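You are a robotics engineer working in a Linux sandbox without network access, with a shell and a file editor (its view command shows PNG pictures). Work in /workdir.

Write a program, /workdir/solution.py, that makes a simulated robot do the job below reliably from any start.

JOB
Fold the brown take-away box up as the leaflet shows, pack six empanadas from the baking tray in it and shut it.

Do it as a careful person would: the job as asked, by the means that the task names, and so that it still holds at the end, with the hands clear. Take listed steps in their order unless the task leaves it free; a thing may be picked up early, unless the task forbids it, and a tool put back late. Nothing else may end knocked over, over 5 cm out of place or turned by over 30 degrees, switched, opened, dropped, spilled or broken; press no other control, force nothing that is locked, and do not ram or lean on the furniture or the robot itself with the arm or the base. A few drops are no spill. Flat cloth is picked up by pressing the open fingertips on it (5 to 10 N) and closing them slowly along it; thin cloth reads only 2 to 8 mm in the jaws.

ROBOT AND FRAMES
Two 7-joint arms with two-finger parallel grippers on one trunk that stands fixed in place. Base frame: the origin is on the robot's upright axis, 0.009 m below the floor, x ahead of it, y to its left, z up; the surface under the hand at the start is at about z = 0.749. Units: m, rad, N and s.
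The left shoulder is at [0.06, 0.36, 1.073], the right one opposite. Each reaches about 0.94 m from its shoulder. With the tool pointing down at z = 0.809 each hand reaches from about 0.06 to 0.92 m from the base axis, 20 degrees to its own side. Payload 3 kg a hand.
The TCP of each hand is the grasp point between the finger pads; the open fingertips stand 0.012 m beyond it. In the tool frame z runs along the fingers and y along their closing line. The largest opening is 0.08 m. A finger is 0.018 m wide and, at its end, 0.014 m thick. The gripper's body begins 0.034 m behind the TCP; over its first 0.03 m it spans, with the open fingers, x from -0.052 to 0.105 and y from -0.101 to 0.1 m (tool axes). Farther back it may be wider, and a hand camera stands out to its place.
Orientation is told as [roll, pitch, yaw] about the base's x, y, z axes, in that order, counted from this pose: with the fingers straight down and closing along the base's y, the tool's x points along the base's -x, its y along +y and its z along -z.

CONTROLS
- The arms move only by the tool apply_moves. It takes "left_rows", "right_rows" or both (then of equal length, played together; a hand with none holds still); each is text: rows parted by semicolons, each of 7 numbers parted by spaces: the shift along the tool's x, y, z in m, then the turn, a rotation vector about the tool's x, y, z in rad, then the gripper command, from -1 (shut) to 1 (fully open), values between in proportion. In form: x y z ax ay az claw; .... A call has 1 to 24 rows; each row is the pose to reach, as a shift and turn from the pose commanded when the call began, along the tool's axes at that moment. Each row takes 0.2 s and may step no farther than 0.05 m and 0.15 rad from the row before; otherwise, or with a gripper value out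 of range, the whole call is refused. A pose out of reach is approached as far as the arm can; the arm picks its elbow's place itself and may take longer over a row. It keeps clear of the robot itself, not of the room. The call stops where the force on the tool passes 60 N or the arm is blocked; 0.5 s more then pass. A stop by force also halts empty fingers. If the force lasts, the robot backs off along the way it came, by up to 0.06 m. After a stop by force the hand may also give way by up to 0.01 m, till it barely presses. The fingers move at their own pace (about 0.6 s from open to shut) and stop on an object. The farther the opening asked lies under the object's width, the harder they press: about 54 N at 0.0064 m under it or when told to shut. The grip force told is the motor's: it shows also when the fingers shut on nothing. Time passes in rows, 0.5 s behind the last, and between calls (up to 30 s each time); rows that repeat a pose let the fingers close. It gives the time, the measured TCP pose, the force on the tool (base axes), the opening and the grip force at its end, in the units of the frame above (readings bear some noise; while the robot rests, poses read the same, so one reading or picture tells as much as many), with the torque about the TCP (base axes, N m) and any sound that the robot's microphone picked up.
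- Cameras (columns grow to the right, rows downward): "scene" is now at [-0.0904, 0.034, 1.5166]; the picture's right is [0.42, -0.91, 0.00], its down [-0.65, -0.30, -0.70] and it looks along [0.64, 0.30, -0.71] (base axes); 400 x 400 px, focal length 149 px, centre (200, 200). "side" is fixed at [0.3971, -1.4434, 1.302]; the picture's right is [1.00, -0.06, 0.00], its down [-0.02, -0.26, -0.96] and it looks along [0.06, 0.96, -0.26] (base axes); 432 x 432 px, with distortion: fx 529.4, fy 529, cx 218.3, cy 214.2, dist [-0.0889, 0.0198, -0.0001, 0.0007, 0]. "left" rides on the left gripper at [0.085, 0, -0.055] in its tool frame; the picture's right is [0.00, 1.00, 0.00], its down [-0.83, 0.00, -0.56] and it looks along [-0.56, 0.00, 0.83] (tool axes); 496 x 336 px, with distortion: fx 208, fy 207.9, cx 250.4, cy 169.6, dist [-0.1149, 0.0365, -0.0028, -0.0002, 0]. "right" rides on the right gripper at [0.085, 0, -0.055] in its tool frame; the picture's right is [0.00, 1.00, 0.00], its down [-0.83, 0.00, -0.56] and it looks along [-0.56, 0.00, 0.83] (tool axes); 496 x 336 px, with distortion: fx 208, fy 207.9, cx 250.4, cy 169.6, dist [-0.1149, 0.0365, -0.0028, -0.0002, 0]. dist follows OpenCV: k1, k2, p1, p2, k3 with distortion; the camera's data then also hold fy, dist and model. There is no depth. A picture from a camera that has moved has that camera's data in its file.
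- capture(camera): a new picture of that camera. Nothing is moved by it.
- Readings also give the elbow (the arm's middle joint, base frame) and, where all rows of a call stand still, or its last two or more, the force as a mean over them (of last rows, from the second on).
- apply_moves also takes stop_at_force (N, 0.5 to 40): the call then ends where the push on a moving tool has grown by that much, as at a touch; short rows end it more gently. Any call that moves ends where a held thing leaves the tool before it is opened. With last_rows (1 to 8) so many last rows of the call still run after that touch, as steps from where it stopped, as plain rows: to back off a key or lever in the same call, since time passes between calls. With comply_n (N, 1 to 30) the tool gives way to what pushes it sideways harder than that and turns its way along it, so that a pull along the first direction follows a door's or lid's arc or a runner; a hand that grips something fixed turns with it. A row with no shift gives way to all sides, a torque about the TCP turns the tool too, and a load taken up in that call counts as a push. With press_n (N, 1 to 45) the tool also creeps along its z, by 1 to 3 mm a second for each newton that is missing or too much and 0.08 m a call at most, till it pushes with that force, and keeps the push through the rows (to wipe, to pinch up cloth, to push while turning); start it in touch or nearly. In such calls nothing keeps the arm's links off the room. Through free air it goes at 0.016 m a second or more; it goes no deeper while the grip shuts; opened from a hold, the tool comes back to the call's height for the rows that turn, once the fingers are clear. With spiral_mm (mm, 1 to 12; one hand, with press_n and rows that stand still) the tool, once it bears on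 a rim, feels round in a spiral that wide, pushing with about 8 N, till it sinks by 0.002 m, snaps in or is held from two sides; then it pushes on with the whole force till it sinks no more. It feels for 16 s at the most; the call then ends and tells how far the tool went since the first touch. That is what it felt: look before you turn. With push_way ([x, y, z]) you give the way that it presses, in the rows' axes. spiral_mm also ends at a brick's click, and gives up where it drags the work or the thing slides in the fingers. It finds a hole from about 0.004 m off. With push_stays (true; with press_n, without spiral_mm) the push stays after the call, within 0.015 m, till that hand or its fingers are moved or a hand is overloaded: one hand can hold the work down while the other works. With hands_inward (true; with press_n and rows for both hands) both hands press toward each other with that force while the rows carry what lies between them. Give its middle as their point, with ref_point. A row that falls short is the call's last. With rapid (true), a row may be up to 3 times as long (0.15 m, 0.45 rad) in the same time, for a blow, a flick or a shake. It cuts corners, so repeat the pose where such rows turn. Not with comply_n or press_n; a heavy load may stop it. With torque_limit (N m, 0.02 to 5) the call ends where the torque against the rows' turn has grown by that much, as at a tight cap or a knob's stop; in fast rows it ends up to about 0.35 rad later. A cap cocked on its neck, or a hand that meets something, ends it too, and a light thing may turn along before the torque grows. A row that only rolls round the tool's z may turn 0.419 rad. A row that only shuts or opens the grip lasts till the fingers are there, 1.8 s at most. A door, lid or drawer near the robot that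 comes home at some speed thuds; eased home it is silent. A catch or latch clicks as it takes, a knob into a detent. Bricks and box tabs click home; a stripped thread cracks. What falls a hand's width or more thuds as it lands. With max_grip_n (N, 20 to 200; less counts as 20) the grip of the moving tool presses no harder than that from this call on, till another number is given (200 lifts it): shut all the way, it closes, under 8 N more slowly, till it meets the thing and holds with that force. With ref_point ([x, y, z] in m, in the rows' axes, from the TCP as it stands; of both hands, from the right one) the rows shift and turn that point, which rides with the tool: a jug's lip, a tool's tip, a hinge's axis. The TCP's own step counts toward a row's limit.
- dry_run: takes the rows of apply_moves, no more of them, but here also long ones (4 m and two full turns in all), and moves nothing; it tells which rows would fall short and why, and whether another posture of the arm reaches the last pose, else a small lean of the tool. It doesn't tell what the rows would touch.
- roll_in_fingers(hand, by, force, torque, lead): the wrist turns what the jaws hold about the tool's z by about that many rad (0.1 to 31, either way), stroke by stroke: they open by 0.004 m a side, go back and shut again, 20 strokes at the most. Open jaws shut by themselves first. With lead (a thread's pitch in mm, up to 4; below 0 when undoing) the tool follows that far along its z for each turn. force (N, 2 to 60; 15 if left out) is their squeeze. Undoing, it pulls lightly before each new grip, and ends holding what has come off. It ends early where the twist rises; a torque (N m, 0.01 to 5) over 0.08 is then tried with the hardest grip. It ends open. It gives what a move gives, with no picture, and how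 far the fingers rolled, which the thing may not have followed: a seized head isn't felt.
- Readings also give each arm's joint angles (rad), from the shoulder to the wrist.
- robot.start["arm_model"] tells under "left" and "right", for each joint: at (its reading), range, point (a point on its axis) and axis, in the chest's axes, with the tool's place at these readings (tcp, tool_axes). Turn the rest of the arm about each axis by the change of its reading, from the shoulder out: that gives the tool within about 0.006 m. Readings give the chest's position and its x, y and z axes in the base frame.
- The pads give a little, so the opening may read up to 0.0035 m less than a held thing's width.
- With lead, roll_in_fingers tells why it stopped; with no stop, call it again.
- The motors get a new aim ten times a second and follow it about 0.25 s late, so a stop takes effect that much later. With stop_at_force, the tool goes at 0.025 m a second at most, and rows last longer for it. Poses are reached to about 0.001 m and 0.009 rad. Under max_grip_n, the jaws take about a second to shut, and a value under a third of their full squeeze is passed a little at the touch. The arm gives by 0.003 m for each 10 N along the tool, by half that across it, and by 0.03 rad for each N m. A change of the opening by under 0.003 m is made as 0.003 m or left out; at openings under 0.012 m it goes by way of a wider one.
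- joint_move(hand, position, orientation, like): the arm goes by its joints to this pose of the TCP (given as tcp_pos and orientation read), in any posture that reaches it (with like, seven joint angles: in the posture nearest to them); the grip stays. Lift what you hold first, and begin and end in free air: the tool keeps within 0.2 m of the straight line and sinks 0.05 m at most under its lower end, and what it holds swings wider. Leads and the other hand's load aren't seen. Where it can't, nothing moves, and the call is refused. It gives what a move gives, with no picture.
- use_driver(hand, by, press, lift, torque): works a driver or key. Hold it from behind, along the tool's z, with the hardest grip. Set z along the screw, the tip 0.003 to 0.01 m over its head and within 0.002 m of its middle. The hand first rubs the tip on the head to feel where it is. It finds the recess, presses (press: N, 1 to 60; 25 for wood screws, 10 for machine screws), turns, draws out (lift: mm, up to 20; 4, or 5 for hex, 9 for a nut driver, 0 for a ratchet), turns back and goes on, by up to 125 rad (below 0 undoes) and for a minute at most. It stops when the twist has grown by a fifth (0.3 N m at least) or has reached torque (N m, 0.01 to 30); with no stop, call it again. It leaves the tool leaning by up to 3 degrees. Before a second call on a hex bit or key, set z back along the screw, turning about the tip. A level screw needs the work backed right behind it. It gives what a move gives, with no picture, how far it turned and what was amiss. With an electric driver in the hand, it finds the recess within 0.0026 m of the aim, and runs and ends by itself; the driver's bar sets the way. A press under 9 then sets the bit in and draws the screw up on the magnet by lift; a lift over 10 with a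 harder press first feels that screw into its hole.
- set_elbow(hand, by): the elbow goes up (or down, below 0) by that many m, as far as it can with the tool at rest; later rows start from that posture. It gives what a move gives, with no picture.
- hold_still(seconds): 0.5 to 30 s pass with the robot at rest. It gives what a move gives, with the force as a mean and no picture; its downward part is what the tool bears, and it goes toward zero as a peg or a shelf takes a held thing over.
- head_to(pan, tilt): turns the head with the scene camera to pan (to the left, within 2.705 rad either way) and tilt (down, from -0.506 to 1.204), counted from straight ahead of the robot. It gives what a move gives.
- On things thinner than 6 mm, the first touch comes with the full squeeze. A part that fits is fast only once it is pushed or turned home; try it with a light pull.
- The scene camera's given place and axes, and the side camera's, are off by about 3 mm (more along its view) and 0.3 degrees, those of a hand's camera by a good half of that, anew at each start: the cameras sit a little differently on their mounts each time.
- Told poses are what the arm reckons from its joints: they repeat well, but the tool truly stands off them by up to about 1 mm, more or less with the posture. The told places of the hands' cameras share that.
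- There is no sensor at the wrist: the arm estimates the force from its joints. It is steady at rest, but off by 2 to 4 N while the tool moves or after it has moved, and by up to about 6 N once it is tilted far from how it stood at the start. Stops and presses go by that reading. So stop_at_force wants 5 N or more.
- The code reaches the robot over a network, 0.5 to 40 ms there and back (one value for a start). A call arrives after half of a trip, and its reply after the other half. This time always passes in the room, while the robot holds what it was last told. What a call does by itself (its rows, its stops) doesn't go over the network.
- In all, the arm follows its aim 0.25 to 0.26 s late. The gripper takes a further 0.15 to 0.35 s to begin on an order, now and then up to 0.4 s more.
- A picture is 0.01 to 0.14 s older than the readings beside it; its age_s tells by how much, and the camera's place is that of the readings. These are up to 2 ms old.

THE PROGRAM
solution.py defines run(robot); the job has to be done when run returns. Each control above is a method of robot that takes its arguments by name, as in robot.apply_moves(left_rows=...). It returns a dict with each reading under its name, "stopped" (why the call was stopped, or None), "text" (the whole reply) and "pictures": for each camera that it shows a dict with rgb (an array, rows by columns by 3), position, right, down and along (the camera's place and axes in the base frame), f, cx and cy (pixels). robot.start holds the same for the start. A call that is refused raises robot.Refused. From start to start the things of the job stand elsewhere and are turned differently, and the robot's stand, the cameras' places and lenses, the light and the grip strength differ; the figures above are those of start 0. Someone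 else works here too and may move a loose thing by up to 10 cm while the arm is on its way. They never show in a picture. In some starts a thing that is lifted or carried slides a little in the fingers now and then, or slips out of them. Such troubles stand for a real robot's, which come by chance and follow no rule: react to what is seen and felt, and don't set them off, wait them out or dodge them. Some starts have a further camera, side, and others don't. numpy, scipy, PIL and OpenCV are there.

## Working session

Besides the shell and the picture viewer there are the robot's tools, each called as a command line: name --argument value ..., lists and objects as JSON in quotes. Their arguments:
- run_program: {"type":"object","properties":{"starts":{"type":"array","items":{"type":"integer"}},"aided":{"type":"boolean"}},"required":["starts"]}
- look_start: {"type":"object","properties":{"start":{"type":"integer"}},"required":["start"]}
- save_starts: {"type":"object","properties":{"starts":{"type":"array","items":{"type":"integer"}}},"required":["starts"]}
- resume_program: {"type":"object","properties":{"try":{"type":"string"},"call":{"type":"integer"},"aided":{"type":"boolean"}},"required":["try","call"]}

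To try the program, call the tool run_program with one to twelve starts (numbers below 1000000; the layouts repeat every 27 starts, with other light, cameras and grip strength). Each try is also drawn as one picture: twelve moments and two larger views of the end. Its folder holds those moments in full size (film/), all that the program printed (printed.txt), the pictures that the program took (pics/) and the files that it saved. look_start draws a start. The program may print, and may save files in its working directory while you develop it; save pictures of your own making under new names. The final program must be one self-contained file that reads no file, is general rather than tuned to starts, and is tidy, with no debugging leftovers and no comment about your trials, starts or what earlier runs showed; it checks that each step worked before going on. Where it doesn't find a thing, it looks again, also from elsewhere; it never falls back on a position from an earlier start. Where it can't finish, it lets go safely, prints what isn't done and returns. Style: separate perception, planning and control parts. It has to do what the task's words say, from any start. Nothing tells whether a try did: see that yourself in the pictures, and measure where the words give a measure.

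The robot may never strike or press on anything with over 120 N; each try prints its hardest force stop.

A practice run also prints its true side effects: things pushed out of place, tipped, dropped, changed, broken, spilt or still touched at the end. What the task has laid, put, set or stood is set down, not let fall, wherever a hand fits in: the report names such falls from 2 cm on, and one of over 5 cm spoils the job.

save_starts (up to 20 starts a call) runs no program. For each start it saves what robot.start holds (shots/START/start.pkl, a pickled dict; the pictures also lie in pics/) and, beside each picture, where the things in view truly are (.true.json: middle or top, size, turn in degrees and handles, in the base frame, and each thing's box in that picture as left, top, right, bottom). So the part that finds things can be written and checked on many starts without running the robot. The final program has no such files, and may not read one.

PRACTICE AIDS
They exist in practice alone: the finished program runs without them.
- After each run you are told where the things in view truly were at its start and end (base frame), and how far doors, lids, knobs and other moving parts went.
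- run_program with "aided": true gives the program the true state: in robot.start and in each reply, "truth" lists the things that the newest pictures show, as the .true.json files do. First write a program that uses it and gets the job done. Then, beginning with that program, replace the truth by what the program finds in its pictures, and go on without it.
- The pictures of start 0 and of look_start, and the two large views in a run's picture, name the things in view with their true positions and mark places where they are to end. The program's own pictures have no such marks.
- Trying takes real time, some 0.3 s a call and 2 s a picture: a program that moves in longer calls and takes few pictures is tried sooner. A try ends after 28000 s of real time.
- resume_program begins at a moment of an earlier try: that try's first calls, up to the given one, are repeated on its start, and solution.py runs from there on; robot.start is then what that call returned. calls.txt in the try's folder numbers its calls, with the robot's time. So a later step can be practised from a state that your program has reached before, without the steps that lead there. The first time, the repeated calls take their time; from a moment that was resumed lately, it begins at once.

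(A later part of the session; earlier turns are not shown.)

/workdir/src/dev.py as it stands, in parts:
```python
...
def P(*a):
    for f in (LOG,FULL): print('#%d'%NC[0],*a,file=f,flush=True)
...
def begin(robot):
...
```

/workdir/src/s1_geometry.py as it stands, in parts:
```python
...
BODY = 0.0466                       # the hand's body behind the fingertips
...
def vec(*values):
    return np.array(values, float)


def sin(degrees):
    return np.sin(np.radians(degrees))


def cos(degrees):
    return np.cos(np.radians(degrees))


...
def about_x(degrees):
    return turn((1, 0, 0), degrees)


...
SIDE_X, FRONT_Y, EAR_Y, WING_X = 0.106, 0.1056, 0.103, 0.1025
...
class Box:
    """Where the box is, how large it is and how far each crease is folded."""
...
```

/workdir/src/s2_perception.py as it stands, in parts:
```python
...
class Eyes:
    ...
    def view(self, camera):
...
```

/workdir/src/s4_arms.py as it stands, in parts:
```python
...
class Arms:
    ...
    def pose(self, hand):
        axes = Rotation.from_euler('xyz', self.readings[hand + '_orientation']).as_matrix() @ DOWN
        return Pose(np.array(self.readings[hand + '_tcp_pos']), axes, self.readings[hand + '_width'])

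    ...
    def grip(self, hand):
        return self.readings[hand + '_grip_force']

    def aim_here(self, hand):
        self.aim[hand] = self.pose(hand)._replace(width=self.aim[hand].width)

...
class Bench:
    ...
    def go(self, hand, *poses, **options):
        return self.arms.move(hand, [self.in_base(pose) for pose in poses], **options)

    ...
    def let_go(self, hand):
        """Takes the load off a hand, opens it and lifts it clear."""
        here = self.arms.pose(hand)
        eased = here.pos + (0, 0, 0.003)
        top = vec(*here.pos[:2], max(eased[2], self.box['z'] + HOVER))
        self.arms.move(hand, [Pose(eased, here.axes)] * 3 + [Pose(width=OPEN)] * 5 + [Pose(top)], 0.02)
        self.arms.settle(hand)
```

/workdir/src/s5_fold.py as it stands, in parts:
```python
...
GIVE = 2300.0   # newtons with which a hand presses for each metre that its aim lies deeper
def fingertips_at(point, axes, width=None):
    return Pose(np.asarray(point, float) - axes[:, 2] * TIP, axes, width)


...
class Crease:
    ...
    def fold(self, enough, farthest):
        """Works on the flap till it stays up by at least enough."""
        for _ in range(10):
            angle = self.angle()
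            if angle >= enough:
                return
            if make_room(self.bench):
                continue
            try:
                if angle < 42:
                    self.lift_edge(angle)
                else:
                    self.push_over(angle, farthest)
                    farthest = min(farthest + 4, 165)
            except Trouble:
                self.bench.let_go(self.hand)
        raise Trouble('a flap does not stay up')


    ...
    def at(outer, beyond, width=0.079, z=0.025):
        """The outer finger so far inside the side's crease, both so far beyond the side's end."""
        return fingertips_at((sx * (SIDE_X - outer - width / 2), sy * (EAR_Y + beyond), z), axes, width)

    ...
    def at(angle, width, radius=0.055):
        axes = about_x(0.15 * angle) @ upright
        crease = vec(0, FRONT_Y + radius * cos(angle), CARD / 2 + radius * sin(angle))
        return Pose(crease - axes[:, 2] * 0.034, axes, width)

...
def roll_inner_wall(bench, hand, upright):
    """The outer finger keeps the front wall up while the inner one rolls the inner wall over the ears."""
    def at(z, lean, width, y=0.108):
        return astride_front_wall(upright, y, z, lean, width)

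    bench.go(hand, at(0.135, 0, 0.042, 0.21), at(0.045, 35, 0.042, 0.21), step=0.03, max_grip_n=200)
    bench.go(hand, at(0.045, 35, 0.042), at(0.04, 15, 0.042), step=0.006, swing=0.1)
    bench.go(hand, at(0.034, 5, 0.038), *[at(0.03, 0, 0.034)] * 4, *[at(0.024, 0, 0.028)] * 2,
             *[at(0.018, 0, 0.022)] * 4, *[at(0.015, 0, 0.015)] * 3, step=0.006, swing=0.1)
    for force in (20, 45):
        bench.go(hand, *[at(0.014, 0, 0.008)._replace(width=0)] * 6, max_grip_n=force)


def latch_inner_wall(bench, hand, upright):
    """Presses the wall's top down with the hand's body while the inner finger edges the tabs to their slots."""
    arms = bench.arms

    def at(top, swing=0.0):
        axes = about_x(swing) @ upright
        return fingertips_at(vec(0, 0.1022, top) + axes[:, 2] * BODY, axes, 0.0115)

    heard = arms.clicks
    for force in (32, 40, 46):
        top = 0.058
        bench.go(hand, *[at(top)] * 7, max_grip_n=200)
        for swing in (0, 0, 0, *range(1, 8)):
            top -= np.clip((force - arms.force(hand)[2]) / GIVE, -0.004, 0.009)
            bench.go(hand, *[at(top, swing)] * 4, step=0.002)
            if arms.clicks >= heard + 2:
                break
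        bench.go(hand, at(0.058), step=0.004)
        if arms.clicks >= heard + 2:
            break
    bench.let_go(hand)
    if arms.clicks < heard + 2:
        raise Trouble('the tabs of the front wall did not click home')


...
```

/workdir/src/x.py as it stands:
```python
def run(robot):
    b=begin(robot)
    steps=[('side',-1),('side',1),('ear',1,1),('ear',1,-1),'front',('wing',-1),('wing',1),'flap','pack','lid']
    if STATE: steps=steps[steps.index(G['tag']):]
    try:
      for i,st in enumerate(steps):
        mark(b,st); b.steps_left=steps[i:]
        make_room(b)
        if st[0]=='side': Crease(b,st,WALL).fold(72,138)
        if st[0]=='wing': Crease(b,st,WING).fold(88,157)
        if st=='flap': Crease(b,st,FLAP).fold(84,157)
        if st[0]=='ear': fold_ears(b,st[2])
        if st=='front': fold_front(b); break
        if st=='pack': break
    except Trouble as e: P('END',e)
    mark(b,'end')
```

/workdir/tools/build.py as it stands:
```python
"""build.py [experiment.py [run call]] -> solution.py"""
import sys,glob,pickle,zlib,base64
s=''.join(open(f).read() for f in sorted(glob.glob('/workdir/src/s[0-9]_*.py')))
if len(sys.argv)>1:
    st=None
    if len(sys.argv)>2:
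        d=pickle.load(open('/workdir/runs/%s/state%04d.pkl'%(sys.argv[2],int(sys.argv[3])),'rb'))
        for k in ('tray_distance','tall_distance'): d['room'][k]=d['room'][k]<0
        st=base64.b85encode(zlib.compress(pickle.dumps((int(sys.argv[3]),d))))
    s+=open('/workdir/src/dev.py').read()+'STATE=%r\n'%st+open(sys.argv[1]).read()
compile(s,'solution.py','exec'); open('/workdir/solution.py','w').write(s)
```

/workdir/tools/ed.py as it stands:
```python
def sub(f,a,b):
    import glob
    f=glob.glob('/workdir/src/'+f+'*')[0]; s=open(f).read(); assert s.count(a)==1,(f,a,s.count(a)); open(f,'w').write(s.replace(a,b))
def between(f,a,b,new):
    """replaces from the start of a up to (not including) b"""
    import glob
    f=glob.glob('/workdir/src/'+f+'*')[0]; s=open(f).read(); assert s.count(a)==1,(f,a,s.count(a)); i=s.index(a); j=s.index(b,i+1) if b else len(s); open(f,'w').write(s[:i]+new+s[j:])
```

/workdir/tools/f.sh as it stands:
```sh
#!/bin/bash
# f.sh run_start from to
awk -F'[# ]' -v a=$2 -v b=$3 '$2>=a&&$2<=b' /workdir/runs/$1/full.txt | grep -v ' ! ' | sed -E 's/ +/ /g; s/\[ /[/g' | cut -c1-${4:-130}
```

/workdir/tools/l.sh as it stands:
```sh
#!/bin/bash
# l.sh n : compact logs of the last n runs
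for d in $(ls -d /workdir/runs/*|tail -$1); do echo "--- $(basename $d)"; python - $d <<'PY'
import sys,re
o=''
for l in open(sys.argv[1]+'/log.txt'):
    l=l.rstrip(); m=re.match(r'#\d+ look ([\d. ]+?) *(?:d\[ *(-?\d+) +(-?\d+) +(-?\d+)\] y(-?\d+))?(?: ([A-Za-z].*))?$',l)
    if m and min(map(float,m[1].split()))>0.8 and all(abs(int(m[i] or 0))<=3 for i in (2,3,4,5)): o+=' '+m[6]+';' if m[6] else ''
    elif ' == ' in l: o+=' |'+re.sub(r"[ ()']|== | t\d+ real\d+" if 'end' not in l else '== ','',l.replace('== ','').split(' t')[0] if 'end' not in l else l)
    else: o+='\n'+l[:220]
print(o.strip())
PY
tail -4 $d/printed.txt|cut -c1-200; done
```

```bash
cd /workdir && grep -E ' ! |look' runs/046_start1/log.txt | cut -c1-110 | head -24; tools/f.sh 046_start1 30 100 100 | grep -vE 'travel|let_go' | head -50
```

```text
#10 look 0.97 d[ 1  0 -1] y-0 S- -1(0)
#19 ! squeeze 878 stopped in row 3 (left hand): F passed its limit at 60 N ; the commanded pose is now the mea
#22 look 0.99 d[ 1 -1 -1] y-0 S- -3(0)
#53 look 0.97 d[ 0 -1 -1] y1 S- 29(30)
#58 ! push_over 934 stopped in row 6 (left hand): F passed its limit at 64 N ; the commanded pose is now the m
#61 look 0.97 d[ 0 -2 -1] y0 S- 30(30)
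#67 ! push_over 934 stopped in row 3 (left hand): F passed its limit at 83 N ; the commanded pose is now the m
#70 look 0.97 d[ 1 -1 -1] y-0 S- 32(31)
#75 ! push_over 934 stopped in row 3 (left hand): F passed its limit at 60 N ; the commanded pose is now the m
#78 look 0.95 d[ 1 -1 -1] y1 S- 30(31)
#83 ! push_over 934 stopped in row 5 (left hand): F passed its limit at 81 N ; the commanded pose is now the m
#86 look 0.97 d[ 0 -2 -1] y0 S- 30(30)
#92 ! push_over 934 stopped in row 3 (left hand): F passed its limit at 75 N ; the commanded pose is now the m
#95 look 0.96 d[ 0 -1 -1] y0 S- 30(31)
#101 ! push_over 934 stopped in row 3 (left hand): F passed its limit at 60 N ; the commanded pose is now the 
#104 look 0.96 d[ 0 -1 -1] y-0 S- 29(31)
#110 ! push_over 934 stopped in row 6 (left hand): F passed its limit at 64 N ; the commanded pose is now the 
#113 look 0.96 d[ 0 -1 -1] y-0 S- 30(31)
#119 ! push_over 934 stopped in row 4 (left hand): F passed its limit at 63 N ; the commanded pose is now the 
#30 squeeze:878 l[-121 0 12] t1.3 F[-9 1 29] w75.6/75.8 g0 
#31 squeeze:878 l[-120 0 12] t1.3 F[-14 2 30] w75.1/72.4 g13 
#32 lift_edge:909 l[-119 0 16] t-5.0 F[-13 1 28] w74.6/72.4 g10 S-=10
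#33 lift_edge:909 l[-118 0 18] t-8.0 F[-15 1 28] w74.4/72.4 g9 S-=14
#34 squeeze:878 l[-118 0 18] t-7.8 F[-20 1 28] w74.4/71.2 g14 d[2 -1 -1] y-0
#35 lift_edge:909 l[-116 0 20] t-10.8 F[-17 0 30] w73.9/71.2 g12 S-=18
#36 lift_edge:909 l[-114 0 23] t-14.3 F[-16 0 30] w73.2/71.2 g9 S-=24
#37 squeeze:878 l[-114 0 23] t-14.4 F[-18 0 32] w73.2/70.0 g14 
#38 lift_edge:909 l[-113 0 25] t-17.2 F[-17 1 31] w72.2/70.0 g10 S-=29
#39 squeeze:878 l[-112 0 26] t-17.5 F[-17 0 31] w72.0/69.0 g14 S-=30
#40 lift_edge:909 l[-110 0 28] t-20.4 F[-16 0 30] w71.0/69.0 g8 S-=34
#41 squeeze:878 l[-110 0 28] t-20.6 F[-14 -1 31] w70.8/67.8 g13 
#42 lift_edge:909 l[-108 0 30] t-23.8 F[-15 1 31] w69.6/67.8 g8 S-=40
#43 squeeze:878 l[-107 0 30] t-23.9 F[-14 1 31] w69.4/66.4 g13 
#44 lift_edge:909 l[-105 0 32] t-27.3 F[-12 0 30] w67.9/66.4 g6 S-=46
#45 squeeze:878 l[-105 0 33] t-27.4 F[-13 1 33] w67.4/64.7 g12 
#46 lift_edge:909 l[-103 0 34] t-30.2 F[-12 0 31] w66.2/64.7 g6 S-=51
#47 squeeze:878 l[-102 0 34] t-30.5 F[-12 1 32] w65.8/63.0 g11 d[3 -1 -1] y-0 S-=52
#48 lift_edge:909 l[-100 0 35] t-33.4 F[-8 1 28] w64.3/63.0 g5 S-=56
#49 squeeze:878 l[-99 0 36] t-33.9 F[-12 0 33] w63.6/61.1 g11 S-=57
#50 lift_edge:914 l[-99 0 36] t-33.9 F[-11 0 32] w63.6/0.0 g11 d[3 -1 -1] y1
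#51 leave:882 l[-119 0 120] t-33.9 F[2 0 1] w79.9/80.0 g0 S-=30
#53 look 0.97 d[0 -1 -1] y1 S- 29(30)
#54 stand:873 l[-117 -1 21] t-0.1 F[-1 0 1] w79.9/79.0 g0 
#55 stand:874 l[-117 -1 12] t1.3 F[-11 -1 23] w79.0/79.0 g0 
#56 push_over:934 l[-112 -1 12] t1.4 F[-12 -2 24] w67.0/68.2 g0 
#57 push_over:934 l[-107 -1 12] t1.6 F[-13 0 26] w56.2/57.4 g0 S-=35
#58 push_over:934 l[-104 -1 13] t0.9 F[-3 0 4] w46.8/46.6 g1 d[4 -2 -1] y-0 S-=40
#61 look 0.97 d[0 -2 -1] y0 S- 30(30)
#62 stand:873 l[-118 1 21] t-0.1 F[0 -2 1] w79.7/79.0 g0 
#63 stand:874 l[-118 1 12] t1.3 F[-9 2 21] w79.0/79.0 g0 
#64 push_over:934 l[-112 1 12] t1.1 F[-12 1 24] w66.5/68.2 g0 
#65 push_over:934 l[-107 1 12] t1.2 F[-14 0 25] w55.9/57.4 g0 S-=35
#66 push_over:934 l[-105 1 13] t0.2 F[-19 -1 31] w48.7/46.6 g10 d[1 -1 -1] y0 S-=41
#67 push_over:934 l[-103 2 13] t0.2 F[-1 0 2] w42.7/35.8 g0 d[6 -1 -1] y0
#70 look 0.97 d[1 -1 -1] y-0 S- 32(31)
#71 stand:873 l[-116 0 20] t-0.2 F[1 -1 1] w79.9/79.0 g0 
#72 stand:874 l[-116 0 12] t1.3 F[-11 -2 23] w79.0/79.0 g0 
#73 push_over:934 l[-111 0 12] t1.4 F[-12 -1 21] w67.2/68.2 g0 d[0 -2 -1] y-0
#74 push_over:934 l[-105 0 12] t1.6 F[-14 -2 27] w56.2/57.4 g0 S-=36
#75 push_over:934 l[-104 0 13] t2.1 F[-2 -1 1] w50.2/46.6 g0 d[3 -1 -1] y-0 S-=38
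#78 look 0.95 d[1 -1 -1] y1 S- 30(31)
#79 stand:873 l[-116 1 21] t0.3 F[0 -1 0] w79.9/79.0 g0 
#80 stand:874 l[-116 1 12] t1.3 F[-10 1 24] w79.2/79.0 g0 
#81 push_over:934 l[-111 1 12] t1.4 F[-13 1 24] w67.0/68.2 g0 d[0 -1 -1] y1
#82 push_over:934 l[-106 1 12] t1.7 F[-15 -2 26] w56.2/57.4 g0 S-=36
#83 push_over:934 l[-103 2 13] t1.0 F[-3 -1 2] w46.8/46.6 g0 d[4 -2 -1] y-0 S-=40
#86 look 0.97 d[0 -2 -1] y0 S- 30(30)
#87 stand:873 l[-117 0 20] t-0.1 F[0 1 2] w79.7/79.0 g0 
#88 stand:874 l[-116 0 12] t1.3 F[-10 1 21] w78.7/79.0 g0 
```

```bash
cd /workdir && tools/f.sh 046_start1 11 29 100 | grep -vE 'travel|let_go'; python - <<'E'
exec(open('/workdir/tools/ed.py').read())
sub('s5',"if angle < 42:","if self.length * sin(angle) < 0.023:")
between('s5',"    bench.go(hand, at(0.034, 5, 0.038)","def latch_inner_wall",'''    bench.go(hand, at(0.034, 5, 0.038), *[at(0.03, 0, 0.034)] * 4, *[at(0.024, 0, 0.028)] * 2,
             *[at(0.018, 0, 0.024)] * 4, *[at(0.013, 0, 0.024)] * 2, step=0.006, swing=0.1)


''')
between('s5',"    def at(top, swing=0.0):","    bench.let_go(hand)\n    if arms.clicks",'''    def at(top, swing=0.0, width=0.0115):
        axes = about_x(swing) @ upright
        return fingertips_at(vec(0, 0.1025, top) + axes[:, 2] * BODY, axes, width)

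    heard = arms.clicks
    for force in (36, 46, 50):
        for _ in range(4):
            bench.go(hand, *[at(0.06, width=0)] * 16, step=0.003, max_grip_n=200)
            width = arms.pose(hand).width
            bench.go(hand, *[at(0.06, width=max(0.0115, width + 0.004))] * 7)
            if width < 0.009:
                break
        top = 0.057
        for swing in (0, 0, 0, 0, 1, 2, 3, 4):
            top -= np.clip((force - arms.force(hand)[2]) / GIVE, -0.004, 0.008)
            bench.go(hand, *[at(top, swing)] * 4, step=0.002)
            if arms.clicks >= heard + 2:
                break
        bench.go(hand, at(0.06), step=0.004)
        if arms.clicks >= heard + 2:
            break
''')
s=open('/workdir/src/x.py').read()
open('/workdir/src/x2.py','w').write('''def run(robot):
    b=begin(robot); NC[0]=388
    b.box=Box(BOX); hand='left'
    b.arms.aim_here('left'); b.arms.aim['left']=b.arms.aim['left']._replace(width=0.04)
    upright = b.upright(hand, vec(0, FRONT_Y, 0), 0); b.eyes.view('scene')
    roll_inner_wall(b, hand, upright)
    latch_inner_wall(b, hand, upright)
BOX=%r
'''%{k:float(v) for k,v in __import__('pickle').load(open('/workdir/runs/047_start21/state0430.pkl','rb'))['box'].items()})
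E
python tools/build.py src/x2.py 047_start21 430
```

```text
#11 stand:873 l[-123 0 19] t2.2 F[-1 0 2] w79.9/79.0 g0 
#12 stand:874 l[-123 0 12] t1.4 F[-10 3 32] w79.9/79.0 g0 
#13 lift_edge:897 l[-122 0 12] t1.3 F[-11 2 26] w78.7/79.0 g0 
#14 lift_edge:897 l[-122 0 12] t1.3 F[-9 1 26] w78.7/79.0 g0 
#15 lift_edge:897 l[-122 0 12] t1.3 F[-10 1 26] w78.7/79.0 g0 
#16 lift_edge:897 l[-122 0 12] t1.2 F[-11 0 28] w78.7/79.0 g0 
#17 lift_edge:897 l[-122 0 12] t1.0 F[-12 -1 28] w78.7/79.0 g0 
#18 lift_edge:901 l[-121 0 12] t1.3 F[-10 0 29] w79.0/79.0 g0 
#19 squeeze:878 l[-119 1 13] t1.4 F[0 0 1] w75.8/75.8 g0 d[2 -1 -1] y-0
#22 look 0.99 d[1 -1 -1] y-0 S- -3(0)
#23 stand:873 l[-123 -1 18] t1.5 F[2 1 2] w79.9/79.0 g0 
#24 stand:874 l[-123 0 12] t1.4 F[-10 1 31] w79.9/79.0 g0 
#25 lift_edge:897 l[-122 0 12] t1.3 F[-9 0 27] w78.7/79.0 g0 
#26 lift_edge:897 l[-122 0 12] t1.3 F[-8 0 27] w78.7/79.0 g0 
#27 lift_edge:897 l[-122 0 12] t1.3 F[-8 0 27] w79.0/79.0 g0 
#28 lift_edge:897 l[-122 0 12] t0.9 F[-10 0 27] w78.7/79.0 g0 
#29 lift_edge:901 l[-122 0 12] t1.3 F[-9 0 29] w79.0/79.0 g0 
```

resume_program --try "047_start21" --call 388 --aided true

```text
start 21: the program crashed; ended at 673 s after 42 calls; force stops 0; side effects: order box lid is still touched; picture: runs/048_start21/film.png
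truly, at the start (base frame, m): brown take-away box middle [0.606, 0.156, 0.739], turned -162.0 degrees; empanada middle [0.677, 0.636, 0.753], turned 13.0 degrees; brown take-away box inside top [0.606, 0.155, 0.74], turned -162.0 degrees; empanada middle [0.57, 0.605, 0.753], turned 18.0 degrees; empanada middle [0.699, 0.562, 0.753], turned 20.0 degrees; empanada middle [0.591, 0.53, 0.753], turned 11.0 degrees; empanada middle [0.462, 0.573, 0.753], turned 14.0 degrees; empanada middle [0.484, 0.499, 0.753], turned 19.0 degrees; brown take-away box right back ear middle [0.519, -0.009, 0.739], turned to 0.0 degrees (shut 90.0, open 0.0); brown take-away box back wall middle [0.646, 0.03, 0.739], turned to -0.0 degrees (shut 90.0, open 0.0); brown take-away box right side middle [0.479, 0.116, 0.739], turned to 0.0 degrees (shut 90.0, open 0.0); baking tray middle [0.581, 0.568, 0.742], turned 106.0 degrees; brown take-away box right lid wing middle [0.567, -0.132, 0.739], turned to 0.0 degrees (shut 90.0, open 0.0); brown take-away box lid middle [0.684, -0.091, 0.739], turned to 0.0 degrees (shut 90.0, open 0.0); brown take-away box left back ear middle [0.772, 0.071, 0.739], turned to 0.0 degrees (shut 90.0, open 0.0); brown take-away box left side middle [0.732, 0.196, 0.739], turned to 0.0 degrees (shut 90.0, open 0.0)
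truly, at the end (base frame, m): brown take-away box middle [0.58, 0.083, 0.739], turned -173.0 degrees; empanada middle [0.677, 0.636, 0.753], turned 13.0 degrees; brown take-away box inside top [0.58, 0.082, 0.74], turned -173.0 degrees; empanada middle [0.57, 0.605, 0.753], turned 18.0 degrees; empanada middle [0.699, 0.562, 0.753], turned 20.0 degrees; empanada middle [0.591, 0.53, 0.753], turned 11.0 degrees; empanada middle [0.462, 0.573, 0.753], turned 14.0 degrees; empanada middle [0.484, 0.499, 0.753], turned 19.0 degrees; brown take-away box back wall middle [0.595, -0.048, 0.739], turned to -0.0 degrees (shut 90.0, open 0.0); brown take-away box lid middle [0.61, -0.175, 0.739], turned to 0.0 degrees (shut 90.0, open 0.0); brown take-away box wall top middle [0.568, 0.185, 0.792], turned to 71.3 degrees (shut 90.0, open 0.0); brown take-away box right back ear middle [0.514, -0.029, 0.766], turned to 88.7 degrees (shut 90.0, open 0.0); brown take-away box left back ear middle [0.669, -0.011, 0.766], turned to 88.1 degrees (shut 90.0, open 0.0); brown take-away box inner wall middle [0.568, 0.182, 0.767], turned to 106.4 degrees (shut 90.0, open 0.0); brown take-away box front wall middle [0.568, 0.188, 0.765], turned to 89.7 degrees (shut 90.0, open 0.0); brown take-away box right front ear middle [0.491, 0.176, 0.766], turned to 89.6 degrees (shut 90.0, open 0.0)
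truly, parts that move: brown take-away box right back ear turns from 90 (shut) to 0 (open) degrees: 0 at the start, 0 to 89 on the way, 88.7 at the end; brown take-away box back wall turns from 90 (shut) to 0 (open) degrees: -0 at the start, -0.5 to 1.8 on the way, -0 at the end; brown take-away box right side turns from 90 (shut) to 0 (open) degrees: 0 at the start, 0 to 81 on the way, 81 at the end; brown take-away box right lid wing turns from 90 (shut) to 0 (open) degrees: 0 at the start, 0 to 0.3 on the way, 0.3 at the end; brown take-away box lid turns from 90 (shut) to 0 (open) degrees: 0 at the start, 0 to 0.8 on the way, 0 at the end; brown take-away box left back ear turns from 90 (shut) to 0 (open) degrees: 0 at the start, 0 to 88.5 on the way, 88.1 at the end; brown take-away box left side turns from 90 (shut) to 0 (open) degrees: 0 at the start, 0 to 78.6 on the way, 78.6 at the end; brown take-away box inner wall turns from 90 (shut) to 0 (open) degrees: 0.3 at the start, -6.4 to 109.3 on the way, 106.4 at the end
Traceback (most recent call last):
  File "solution.py", line 1171, in run
    latch_inner_wall(b, hand, upright)
    ~~~~~~~~~~~~~~~~^^^^^^^^^^^^^^^^^^
  File "solution.py", line 1074, in latch_inner_wall
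    raise Trouble('the tabs of the front wall did not click home')
<run_path>.Trouble: the tabs of the front wall did not click home
```

```bash
cd /workdir && tools/l.sh 1; d=$(ls -d runs/*|tail -1); grep -E 'latch|roll' $d/full.txt | sed -E 's/ +/ /g; s/\[ /[/g; s/latch_inn//' | cut -c1-120
```

```text
--- 048_start21

    ~~~~~~~~~~~~~~~~^^^^^^^^^^^^^^^^^^
  File "solution.py", line 1074, in latch_inner_wall
    raise Trouble('the tabs of the front wall did not click home')
<run_path>.Trouble: the tabs of the front wall did not click home
#390 roll_inne:1041 l[0 199 68] t-35.0 F[0 -1 1] w40.3/42.0 g0 
#391 roll_inne:1042 l[0 91 62] t-15.5 F[-3 3 10] w43.0/42.0 g0 top=55 inn=34 fro=92 E-+=104 E++=110
#392 roll_inne:1043 l[0 95 27] t-0.2 F[0 0 6] w24.5/24.0 g1 d[2 1 -1] y0 inn=67 fro=90 top=90 E-+=91 E++=91
#393 :1058 l[0 100 27] t-0.7 F[0 -5 2] w15.0/0.0 g18 d[2 2 -1] y0 inn=89 top=80 E-+=90 E++=90
#394 :1060 l[0 100 27] t-0.7 F[1 -2 1] w19.2/19.0 g2 inn=87 fro=89 top=78
#395 :1058 l[0 102 27] t-1.0 F[0 5 2] w10.1/0.0 g24 inn=104 fro=90 top=71 E-+=91 E++=91
#396 :1060 l[0 103 28] t-1.2 F[0 0 1] w14.3/14.1 g0 inn=107 fro=90 E-+=90 E++=90
#397 :1058 l[0 104 27] t-1.0 F[0 1 2] w7.7/0.0 g24 inn=108 top=72
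#398 :1060 l[0 103 28] t-1.0 F[0 -1 2] w11.9/11.7 g0 inn=107
#399 :1066 l[0 102 21] t-0.3 F[-4 1 16] w11.9/11.5 g0 
#400 :1066 l[1 102 20] t-0.6 F[-11 3 35] w11.9/11.5 g0 
#401 :1066 l[1 102 20] t-0.6 F[-11 3 35] w11.9/11.5 g0 
#402 :1066 l[1 101 20] t-0.6 F[-12 4 38] w11.9/11.5 g0 
#403 :1066 l[1 102 20] t0.4 F[-12 3 35] w11.9/11.5 g0 fro=90 top=71 E-+=91 E++=91
#404 :1066 l[1 102 20] t1.5 F[-12 3 37] w11.9/11.5 g0 
#405 :1066 l[1 103 21] t2.3 F[-11 2 34] w11.9/11.5 g0 d[2 2 -1] y-1
#406 :1066 l[1 103 21] t3.2 F[-12 4 37] w12.3/11.5 g1 
#407 :1069 l[0 103 25] t0.3 F[1 0 1] w11.9/11.5 g0 fro=90 inn=107 top=71 E-+=90 E++=90
#408 :1058 l[0 103 26] t0.3 F[1 2 1] w7.7/0.0 g24 d[2 1 -1] y-1 inn=109
#409 :1060 l[0 101 26] t0.2 F[1 -3 0] w12.3/11.7 g2 d[2 1 -1] y0 inn=101 top=73
#410 :1066 l[1 101 21] t-0.2 F[-3 0 16] w12.9/11.5 g2 
#411 :1066 l[1 101 21] t-0.3 F[-9 2 35] w12.9/11.5 g3 d[2 1 -1] y-1
#412 :1066 l[1 101 21] t-0.4 F[-14 4 47] w12.9/11.5 g3 inn=100 top=74
#413 :1066 l[1 101 21] t-0.4 F[-10 4 44] w12.9/11.5 g3 
#414 :1066 l[1 101 21] t0.1 F[-14 5 47] w12.9/11.5 g3 inn=101 top=73 E-+=90
#415 :1066 l[1 101 21] t0.9 F[-14 2 47] w12.9/11.5 g2 fro=90 inn=102 top=72 E-+=91 E++=91
#416 :1066 l[1 101 21] t1.6 F[-12 1 44] w13.6/11.5 g4 
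#417 :1066 l[2 101 21] t2.4 F[-12 1 45] w14.0/11.5 g5 
#418 :1069 l[0 102 25] t0.1 F[1 -2 0] w12.3/11.5 g1 d[1 2 1] y0 t1 fro=89 top=73 lid=1 E-+=90 E++=90
#419 :1058 l[0 104 25] t0.3 F[-2 1 1] w7.7/0.0 g16 inn=108 top=72
#420 :1060 l[0 103 25] t0.2 F[0 0 1] w11.9/11.7 g0 d[1 2 -1] y0 inn=107 top=71 lid=0
#421 :1066 l[1 102 21] t-0.2 F[-5 2 15] w11.9/11.5 g0 
#422 :1066 l[1 102 21] t-0.5 F[-12 4 34] w11.9/11.5 g1 fro=90
#423 :1066 l[1 102 21] t-0.6 F[-18 6 51] w12.3/11.5 g1 E-+=90 E++=90
#424 :1066 l[1 102 21] t-0.6 F[-17 6 51] w12.6/11.5 g2 
#425 :1066 l[1 102 21] t0.3 F[-16 6 49] w11.9/11.5 g0 d[2 2 -1] y0
#426 :1066 l[1 102 21] t1.1 F[-16 7 49] w11.9/11.5 g0 
#427 :1066 l[1 103 21] t1.8 F[-17 8 52] w11.9/11.5 g0 
#428 :1066 l[1 104 21] t3.0 F[-16 7 50] w11.9/11.5 g0 top=70
#429 :1069 l[0 102 26] t0.1 F[0 1 1] w11.9/11.5 g0 inn=107 top=71 E-+=90 E++=90
```

```bash
cd /workdir && python - <<'E'
s=open('src/x2.py').read()
box=s[s.index('BOX={'):]
open('src/x2.py','w').write('''def run(robot):
    b=begin(robot); NC[0]=397; arms=b.arms
    b.box=Box(BOX); hand='left'
    b.arms.aim_here('left'); b.arms.aim['left']=b.arms.aim['left']._replace(width=0.0115)
    upright = b.upright(hand, vec(0, FRONT_Y, 0), 0); b.eyes.view('scene')
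    def at(top, swing=0.0, width=0.0115):
        axes = about_x(swing) @ upright
        return fingertips_at(vec(0, 0.1045, top) + axes[:, 2] * BODY, axes, width)
    def rp(tag):
        a={t['name'][20:]:t['now'] for t in G['truth'] if 'now' in t}
        f,t,i=[a.get(k,np.nan) for k in ('front wall','wall top','inner wall')]
        P(tag,f,t,i,'y%.1f z%.1f'%(105.6+52.8*cos(f)+5.6*cos(f+t)+53*cos(f+t+i),1.2+52.8*sin(f)+5.6*sin(f+t)+53*sin(f+t+i)),np.round(arms.force(hand)@b.box.axes),'w%.1f g%.0f'%(arms.pose(hand).width*1e3,arms.grip(hand)))
    b.go(hand, *[at(0.06)] * 7); rp('start')
    top=0.057
    for swing in (0,0,0,*np.arange(0,9,0.5)):
        top -= np.clip((46 - arms.force(hand)[2]) / GIVE, -0.004, 0.008)
        b.go(hand, *[at(top, swing)] * 4, step=0.002); rp(swing)
        if arms.clicks: break
'''+box)
E
python tools/build.py src/x2.py 047_start21 430; sed -n 395,399p runs/048_start21/calls.txt | cut -c1-100
```

```text
395 604.0 s apply_moves
396 607.0 s apply_moves
397 611.1 s apply_moves
398 613.1 s apply_moves
399 615.4 s apply_moves
```

resume_program --try "048_start21" --call 398 --aided true

```text
start 21: the program ran to its end; ended at 645 s after 23 calls; force stops 0; side effects: order box inner is still touched; order box lid is still touched; order box roll is still touched; picture: runs/049_start21/film.png
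truly, at the start (base frame, m): brown take-away box middle [0.606, 0.156, 0.739], turned -162.0 degrees; empanada middle [0.677, 0.636, 0.753], turned 13.0 degrees; brown take-away box inside top [0.606, 0.155, 0.74], turned -162.0 degrees; empanada middle [0.57, 0.605, 0.753], turned 18.0 degrees; empanada middle [0.699, 0.562, 0.753], turned 20.0 degrees; empanada middle [0.591, 0.53, 0.753], turned 11.0 degrees; empanada middle [0.462, 0.573, 0.753], turned 14.0 degrees; empanada middle [0.484, 0.499, 0.753], turned 19.0 degrees; brown take-away box right back ear middle [0.519, -0.009, 0.739], turned to 0.0 degrees (shut 90.0, open 0.0); brown take-away box back wall middle [0.646, 0.03, 0.739], turned to -0.0 degrees (shut 90.0, open 0.0); brown take-away box right side middle [0.479, 0.116, 0.739], turned to 0.0 degrees (shut 90.0, open 0.0); baking tray middle [0.581, 0.568, 0.742], turned 106.0 degrees; brown take-away box right lid wing middle [0.567, -0.132, 0.739], turned to 0.0 degrees (shut 90.0, open 0.0); brown take-away box lid middle [0.684, -0.091, 0.739], turned to 0.0 degrees (shut 90.0, open 0.0); brown take-away box left back ear middle [0.772, 0.071, 0.739], turned to 0.0 degrees (shut 90.0, open 0.0); brown take-away box left side middle [0.732, 0.196, 0.739], turned to 0.0 degrees (shut 90.0, open 0.0)
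truly, at the end (base frame, m): brown take-away box middle [0.58, 0.082, 0.739], turned -174.0 degrees; empanada middle [0.677, 0.636, 0.753], turned 13.0 degrees; brown take-away box inside top [0.581, 0.081, 0.74], turned -174.0 degrees; empanada middle [0.57, 0.605, 0.753], turned 18.0 degrees; empanada middle [0.699, 0.562, 0.753], turned 20.0 degrees; empanada middle [0.591, 0.53, 0.753], turned 11.0 degrees; empanada middle [0.462, 0.573, 0.753], turned 14.0 degrees; empanada middle [0.484, 0.499, 0.753], turned 19.0 degrees; brown take-away box front wall middle [0.569, 0.187, 0.765], turned to 90.5 degrees (shut 90.0, open 0.0); brown take-away box inner wall middle [0.569, 0.181, 0.767], turned to 108.5 degrees (shut 90.0, open 0.0); brown take-away box wall top middle [0.569, 0.184, 0.792], turned to 70.2 degrees (shut 90.0, open 0.0); brown take-away box back wall middle [0.595, -0.049, 0.739], turned to -0.0 degrees (shut 90.0, open 0.0); brown take-away box right front ear middle [0.492, 0.176, 0.766], turned to 90.7 degrees (shut 90.0, open 0.0); brown take-away box lid middle [0.609, -0.175, 0.739], turned to 0.0 degrees (shut 90.0, open 0.0); brown take-away box left front ear middle [0.646, 0.193, 0.766], turned to 90.7 degrees (shut 90.0, open 0.0); brown take-away box right back ear middle [0.514, -0.029, 0.766], turned to 88.7 degrees (shut 90.0, open 0.0)
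truly, parts that move: brown take-away box right back ear turns from 90 (shut) to 0 (open) degrees: 0 at the start, 0 to 88.7 on the way, 88.7 at the end; brown take-away box back wall turns from 90 (shut) to 0 (open) degrees: -0 at the start, -0.5 to 0.3 on the way, -0 at the end; brown take-away box right side turns from 90 (shut) to 0 (open) degrees: 0 at the start, 0 to 0 on the way, 0 at the end; brown take-away box right lid wing turns from 90 (shut) to 0 (open) degrees: 0 at the start, 0 to 0 on the way, 0 at the end; brown take-away box lid turns from 90 (shut) to 0 (open) degrees: 0 at the start, 0 to 0.4 on the way, 0 at the end; brown take-away box left back ear turns from 90 (shut) to 0 (open) degrees: 0 at the start, 0 to 88.2 on the way, 88.2 at the end; brown take-away box left side turns from 90 (shut) to 0 (open) degrees: 0 at the start, 0 to 0 on the way, 0 at the end; brown take-away box inner wall turns from 90 (shut) to 0 (open) degrees: 6.6 at the start, 6.6 to 108.5 on the way, 108.5 at the end
```

```bash
cd /workdir && tools/l.sh 1
```

```text
--- 049_start21
#399 start 89.7 71.2 107.3 y98.9 z2.9 [ 0. -1.  2.] w11.9 g0
#400 0 89.7 71.5 106.8 y98.7 z2.8 [-8.  1. 23.] w11.9 g0
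#401 0 90.3 71.1 107.1 y98.6 z2.8 [-13.   4.  40.] w11.9 g0
#402 0 90.5 71.0 107.2 y98.6 z2.8 [-15.   4.  47.] w11.9 g0
#403 0.0 90.5 71.0 107.1 y98.5 z2.8 [-15.   4.  47.] w11.9 g0
#404 0.5 90.5 71.0 107.1 y98.5 z2.8 [-15.   5.  45.] w11.9 g0
#405 1.0 90.5 71.0 107.0 y98.4 z2.8 [-15.   5.  45.] w11.9 g0
#406 1.5 90.5 71.0 107.0 y98.4 z2.8 [-15.   6.  47.] w11.9 g0
#407 2.0 90.5 70.5 107.4 y98.4 z2.8 [-15.   5.  47.] w12.3 g1
#408 2.5 90.5 70.4 107.5 y98.4 z2.9 [-13.   3.  44.] w12.6 g2
#409 3.0 90.5 70.4 107.5 y98.4 z2.9 [-14.   4.  46.] w12.9 g2
#410 3.5 90.5 70.4 107.6 y98.5 z2.8 [-13.   4.  46.] w12.9 g3
#411 4.0 90.6 70.4 107.6 y98.5 z2.8 [-14.   3.  46.] w13.3 g3
#412 4.5 90.6 70.4 107.7 y98.5 z2.8 [-14.   4.  47.] w13.6 g5
#413 5.0 90.6 70.4 107.8 y98.6 z2.8 [-14.   4.  47.] w13.6 g4
#414 5.5 90.6 70.3 107.9 y98.6 z2.8 [-13.   2.  46.] w14.0 g5
#415 6.0 90.6 70.3 108.0 y98.7 z2.8 [-8.  2. 43.] w13.6 g5
#416 6.5 90.6 70.3 108.1 y98.8 z2.8 [-10.   3.  47.] w14.0 g5
#417 7.0 90.5 70.3 108.2 y98.9 z2.8 [-9.  1. 44.] w14.0 g5
#418 7.5 90.5 70.3 108.3 y99.0 z2.8 [-12.   1.  45.] w14.0 g5
#419 8.0 90.5 70.2 108.4 y99.0 z2.9 [-10.   0.  48.] w13.6 g4
#420 8.5 90.5 70.2 108.4 y99.0 z2.9 [-11.  -0.  45.] w13.6 g5
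```

```bash
cd /workdir && for r in 029 030 031; do echo == $r; sed -E 's/(LS|RS|LBE|RBE|LFE|RFE|BW|L)=[-0-9]+ //g; s/ +/ /g; s/box.*t[0-9]//' runs/${r}_*/log.txt | cut -c1-110 | tail -22; done; ls runs/02[5-9]*/pics runs/00[1-6]*/pics | head -70 | tr '\n' ' '
```

```text
== 029
#253 open y101.4 z21.7 WT51.7 IW121.9 FW90.3 [ 1. -3. 0.] w11.5 g2
#254 press 11 y102.1 z11.6 WT54.5 IW121.9 FW90.4 [-2. -2. 14.] w11.4 g1
#255 press 5 y101.0 z10.4 WT70.1 IW105.9 FW90.5 [-5. 1. 24.] w11.4 g0
#256 press -2 y100.7 z10.3 WT71.0 IW105.0 FW90.5 [-11. 6. 40.] w11.4 g0
#257 pinch 20 y101.1 z10.3 WT71.1 IW105.1 FW90.1 [-9. 8. 41.] w10.2 g19
#258 pinch 26 y101.3 z10.3 WT71.1 IW105.5 FW90.0 [-10. 7. 41.] w9.9 g30
#259 pinch 32 y101.4 z10.3 WT71.3 IW105.7 FW89.9 [-9. 7. 41.] w9.8 g29
#260 pinch 40 y101.8 z10.2 WT71.6 IW106.3 FW89.7 [-10. 8. 42.] w9.1 g37
#261 pinch 50 y101.9 z10.2 WT71.5 IW106.7 FW89.7 [-9. 7. 42.] w8.8 g48
#262 pinch 200 y102.0 z10.2 WT71.2 IW107.5 FW89.7 [-7. 7. 40.] w8.3 g47
#263 less y102.3 z10.2 WT73.5 IW106.8 FW90.0 [-2. 1. 20.] w7.7 g42
== 030
#253 open y101.5 z21.7 WT50.8 IW121.4 FW90.2 [ 1. -3. 0.] w13.4 g2
#254 cage y101.9 z21.1 WT54.1 IW123.3 FW90.5 [-1. -0. 1.] w8.5 g6
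#255 press 11 y102.7 z13.2 WT56.7 IW122.1 FW90.5 [1. 0. 0.] w8.0 g4
#256 press 8 y101.4 z12.6 WT57.0 IW121.8 FW90.5 [-0. 4. 9.] w8.2 g4
#257 press 5 y100.8 z11.4 WT57.3 IW121.5 FW90.5 [-2. 3. 14.] w8.2 g4
#258 press 2 y100.2 z11.3 WT57.6 IW121.1 FW90.5 [-4. 4. 22.] w8.2 g4
#259 press -1 y100.0 z11.2 WT58.6 IW120.1 FW90.4 [-5. 5. 25.] w8.2 g5
#260 press -4 y99.9 z11.0 WT62.2 IW116.4 FW90.3 [-5. 6. 31.] w8.5 g7
#261 unload y101.1 z11.0 WT62.8 IW116.9 FW90.2 [ 1. -2. 0.] w7.8 g3
#262 open y100.5 z12.4 WT45.3 IW94.8 FW88.4 [-0. 0. 3.] w60.3 g0
#263 up y101.2 z127.0 WT32.8 IW66.8 FW51.8 [ 1. -1. -1.] w60.2 g0
#264 up y101.2 z127.0 WT32.8 IW66.8 FWnan [ 1. -1. -1.] w60.2 g0
== 031
#253 dz0 w11.5 y101.4 z21.7 WT51.7 IW121.9 FW90.3 [ 1. -3. 0.] w11.5 g2 []
#254 dz10 w11.5 y102.3 z11.6 WT54.4 IW122.2 FW90.4 [-4. -0. 13.] w11.5 g1 []
#255 dz6 w11.5 y101.1 z10.4 WT70.1 IW106.1 FW90.5 [-5. 2. 23.] w11.4 g0 []
#256 dz3 w11.5 y101.1 z10.4 WT70.3 IW105.8 FW90.5 [-7. 2. 29.] w11.4 g0 []
#257 dz-7 w11.5 y101.3 z10.4 WT70.2 IW105.9 FW90.3 [-3. -1. 16.] w11.5 g1 []
#258 dz0 w8.1 y102.7 z10.5 WT70.0 IW107.9 FW89.8 [ 1. -1. 0.] w10.9 g4 stopped in row 6 (left hand): the held 
#259 dz3 w8.1 y101.9 z10.5 WT68.3 IW108.6 FW90.5 [ 0. -0. 9.] w11.8 g1 []
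#260 dz3 w8.1 y102.0 z10.5 WT69.3 IW110.0 FW90.2 [-1. 3. 14.] w8.3 g3 []
#261 dz3 w8.1 y102.0 z10.2 WT72.2 IW107.2 FW90.0 [-3. 3. 20.] w8.3 g3 []
#262 dz3 w8.1 y101.3 z9.8 WT77.8 IW101.4 FW89.9 [-5. 5. 26.] w8.6 g5 []
#263 dz3 w8.1 y101.3 z9.3 WT83.4 IW95.7 FW89.8 [-7. 6. 31.] w9.0 g6 ['heard: click, click']
#264 dz3 w8.1 y101.1 z9.2 WT83.9 IW95.3 FW89.8 [-9. 8. 37.] w9.0 g6 []
#265 dz0 w8.1 y101.1 z8.9 WT85.7 IW93.5 FW89.8 [-8. 7. 36.] w9.0 g7 []
#266 dz0 w11.5 y101.2 z9.2 WT85.5 IW93.7 FW89.5 [ 1. 1. -1.] w11.2 g0 []
#267 dz-10 w11.5 y101.1 z8.9 WT87.6 IW91.6 FW89.5 [ 4. -4. 11.] w11.2 g0 []
#268 dz0 w60 y101.1 z9.0 WT87.6 IW91.6 FW89.5 [ 2. -0. -2.] w59.8 g0 []
#269 up y101.4 z121.1 WT87.6 IW91.6 FW89.5 [ 1. 1. -1.] w59.8 g0 []
#270 up y101.4 z121.1 WT87.6 IW91.6 FW89.5 [ 1. 1. -1.] w59.8 g0 []
runs/025_start13/pics: 299_left.json 299_left.png 307_left.json 307_left.png 308_right.json 308_right.png 310_left.json 310_left.png 311_right.json 311_right.png  runs/026_start13/pics: 306_left.json 306_left.png 307_right.json 307_right.png 312_left.json 312_left.png 313_right.json 313_right.png  runs/027_start13/pics: 309_left.json 309_left.png ls: cannot access 'runs/00[1-6]*/pics': No such file or directory
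```

```bash
cd /workdir && python - <<'E'
s=open('src/x2.py').read()
i=s.index("    b.go(hand, *[at(0.06)] * 7); rp('start')"); j=s.index('BOX={')
s=s[:i]+'''    b.go(hand, *[at(0.058)] * 7); rp('start')
    for w in (0.0065,0.0055,0.0045):
        b.go(hand, *[at(0.058,0,w)] * 14); rp('w%g'%w)
        top=0.057
        for f in (20,35,50,50):
            top -= np.clip((f - arms.force(hand)[2]) / GIVE, -0.004, 0.008)
            b.go(hand, *[at(top, 0,w)] * 4, step=0.002); rp(f)
            if arms.clicks: return
        b.go(hand, *[at(0.058,0,w)] * 2,step=0.004)
'''+s[j:]
open('src/x2.py','w').write(s)
E
python tools/build.py src/x2.py 047_start21 430
```

```text
(no output)
```

resume_program --try "048_start21" --call 398 --aided true

```text
start 21: the program ran to its end; ended at 621 s after 4 calls; force stops 0; side effects: order box front is still touched; order box inner is still touched; order box lid is still touched; order box roll is still touched; picture: runs/050_start21/film.png
truly, at the start (base frame, m): brown take-away box middle [0.606, 0.156, 0.739], turned -162.0 degrees; empanada middle [0.677, 0.636, 0.753], turned 13.0 degrees; brown take-away box inside top [0.606, 0.155, 0.74], turned -162.0 degrees; empanada middle [0.57, 0.605, 0.753], turned 18.0 degrees; empanada middle [0.699, 0.562, 0.753], turned 20.0 degrees; empanada middle [0.591, 0.53, 0.753], turned 11.0 degrees; empanada middle [0.462, 0.573, 0.753], turned 14.0 degrees; empanada middle [0.484, 0.499, 0.753], turned 19.0 degrees; brown take-away box right back ear middle [0.519, -0.009, 0.739], turned to 0.0 degrees (shut 90.0, open 0.0); brown take-away box back wall middle [0.646, 0.03, 0.739], turned to -0.0 degrees (shut 90.0, open 0.0); brown take-away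 box right side middle [0.479, 0.116, 0.739], turned to 0.0 degrees (shut 90.0, open 0.0); baking tray middle [0.581, 0.568, 0.742], turned 106.0 degrees; brown take-away box right lid wing middle [0.567, -0.132, 0.739], turned to 0.0 degrees (shut 90.0, open 0.0); brown take-away box lid middle [0.684, -0.091, 0.739], turned to 0.0 degrees (shut 90.0, open 0.0); brown take-away box left back ear middle [0.772, 0.071, 0.739], turned to 0.0 degrees (shut 90.0, open 0.0); brown take-away box left side middle [0.732, 0.196, 0.739], turned to 0.0 degrees (shut 90.0, open 0.0)
truly, at the end (base frame, m): brown take-away box middle [0.58, 0.083, 0.739], turned -173.0 degrees; brown take-away box inside top [0.58, 0.081, 0.74], turned -173.0 degrees; empanada middle [0.57, 0.605, 0.753], turned 18.0 degrees; empanada middle [0.591, 0.53, 0.753], turned 11.0 degrees; empanada middle [0.462, 0.573, 0.753], turned 14.0 degrees; empanada middle [0.484, 0.499, 0.753], turned 19.0 degrees; brown take-away box front wall middle [0.568, 0.188, 0.765], turned to 90.4 degrees (shut 90.0, open 0.0); brown take-away box inner wall middle [0.568, 0.182, 0.766], turned to 97.7 degrees (shut 90.0, open 0.0); brown take-away box wall top middle [0.568, 0.184, 0.792], turned to 82.8 degrees (shut 90.0, open 0.0); brown take-away box back wall middle [0.595, -0.048, 0.739], turned to -0.0 degrees (shut 90.0, open 0.0); brown take-away box lid middle [0.609, -0.175, 0.739], turned to 0.0 degrees (shut 90.0, open 0.0); brown take-away box right back ear middle [0.514, -0.029, 0.765], turned to 88.7 degrees (shut 90.0, open 0.0); brown take-away box left back ear middle [0.669, -0.011, 0.765], turned to 88.2 degrees (shut 90.0, open 0.0); brown take-away box right lid wing middle [0.487, -0.193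, 0.739], turned to 0.3 degrees (shut 90.0, open 0.0); brown take-away box right side middle [0.474, 0.071, 0.765], turned to 89.0 degrees (shut 90.0, open 0.0); brown take-away box left lid wing middle [0.732, -0.165, 0.739], turned to 0.1 degrees (shut 90.0, open 0.0)
truly, parts that move: brown take-away box right back ear turns from 90 (shut) to 0 (open) degrees: 0 at the start, 0 to 88.7 on the way, 88.7 at the end; brown take-away box back wall turns from 90 (shut) to 0 (open) degrees: -0 at the start, -0.5 to -0 on the way, -0 at the end; brown take-away box right side turns from 90 (shut) to 0 (open) degrees: 0 at the start, 0 to 89 on the way, 89 at the end; brown take-away box right lid wing turns from 90 (shut) to 0 (open) degrees: 0 at the start, 0 to 0.3 on the way, 0.3 at the end; brown take-away box lid turns from 90 (shut) to 0 (open) degrees: 0 at the start, 0 to 0.4 on the way, 0 at the end; brown take-away box left back ear turns from 90 (shut) to 0 (open) degrees: 0 at the start, 0 to 88.2 on the way, 88.2 at the end; brown take-away box left side turns from 90 (shut) to 0 (open) degrees: 0 at the start, 0 to 0 on the way, 0 at the end; brown take-away box inner wall turns from 90 (shut) to 0 (open) degrees: 107.3 at the start, 97.7 to 108.4 on the way, 97.7 at the end
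```

```bash
cd /workdir && tools/l.sh 1
```

```text
--- 050_start21
#399 start 89.7 71.1 107.1 y98.6 z2.9 [ 0. -1.  3.] w11.9 g0
#400 w0.0065 89.9 71.8 108.4 y100.5 z2.8 [1. 0. 4.] w8.0 g6
#401 ! run 1183 heard: click, click
#401 20 90.4 82.8 97.7 y100.5 z1.7 [-5.  2. 19.] w8.0 g6
```

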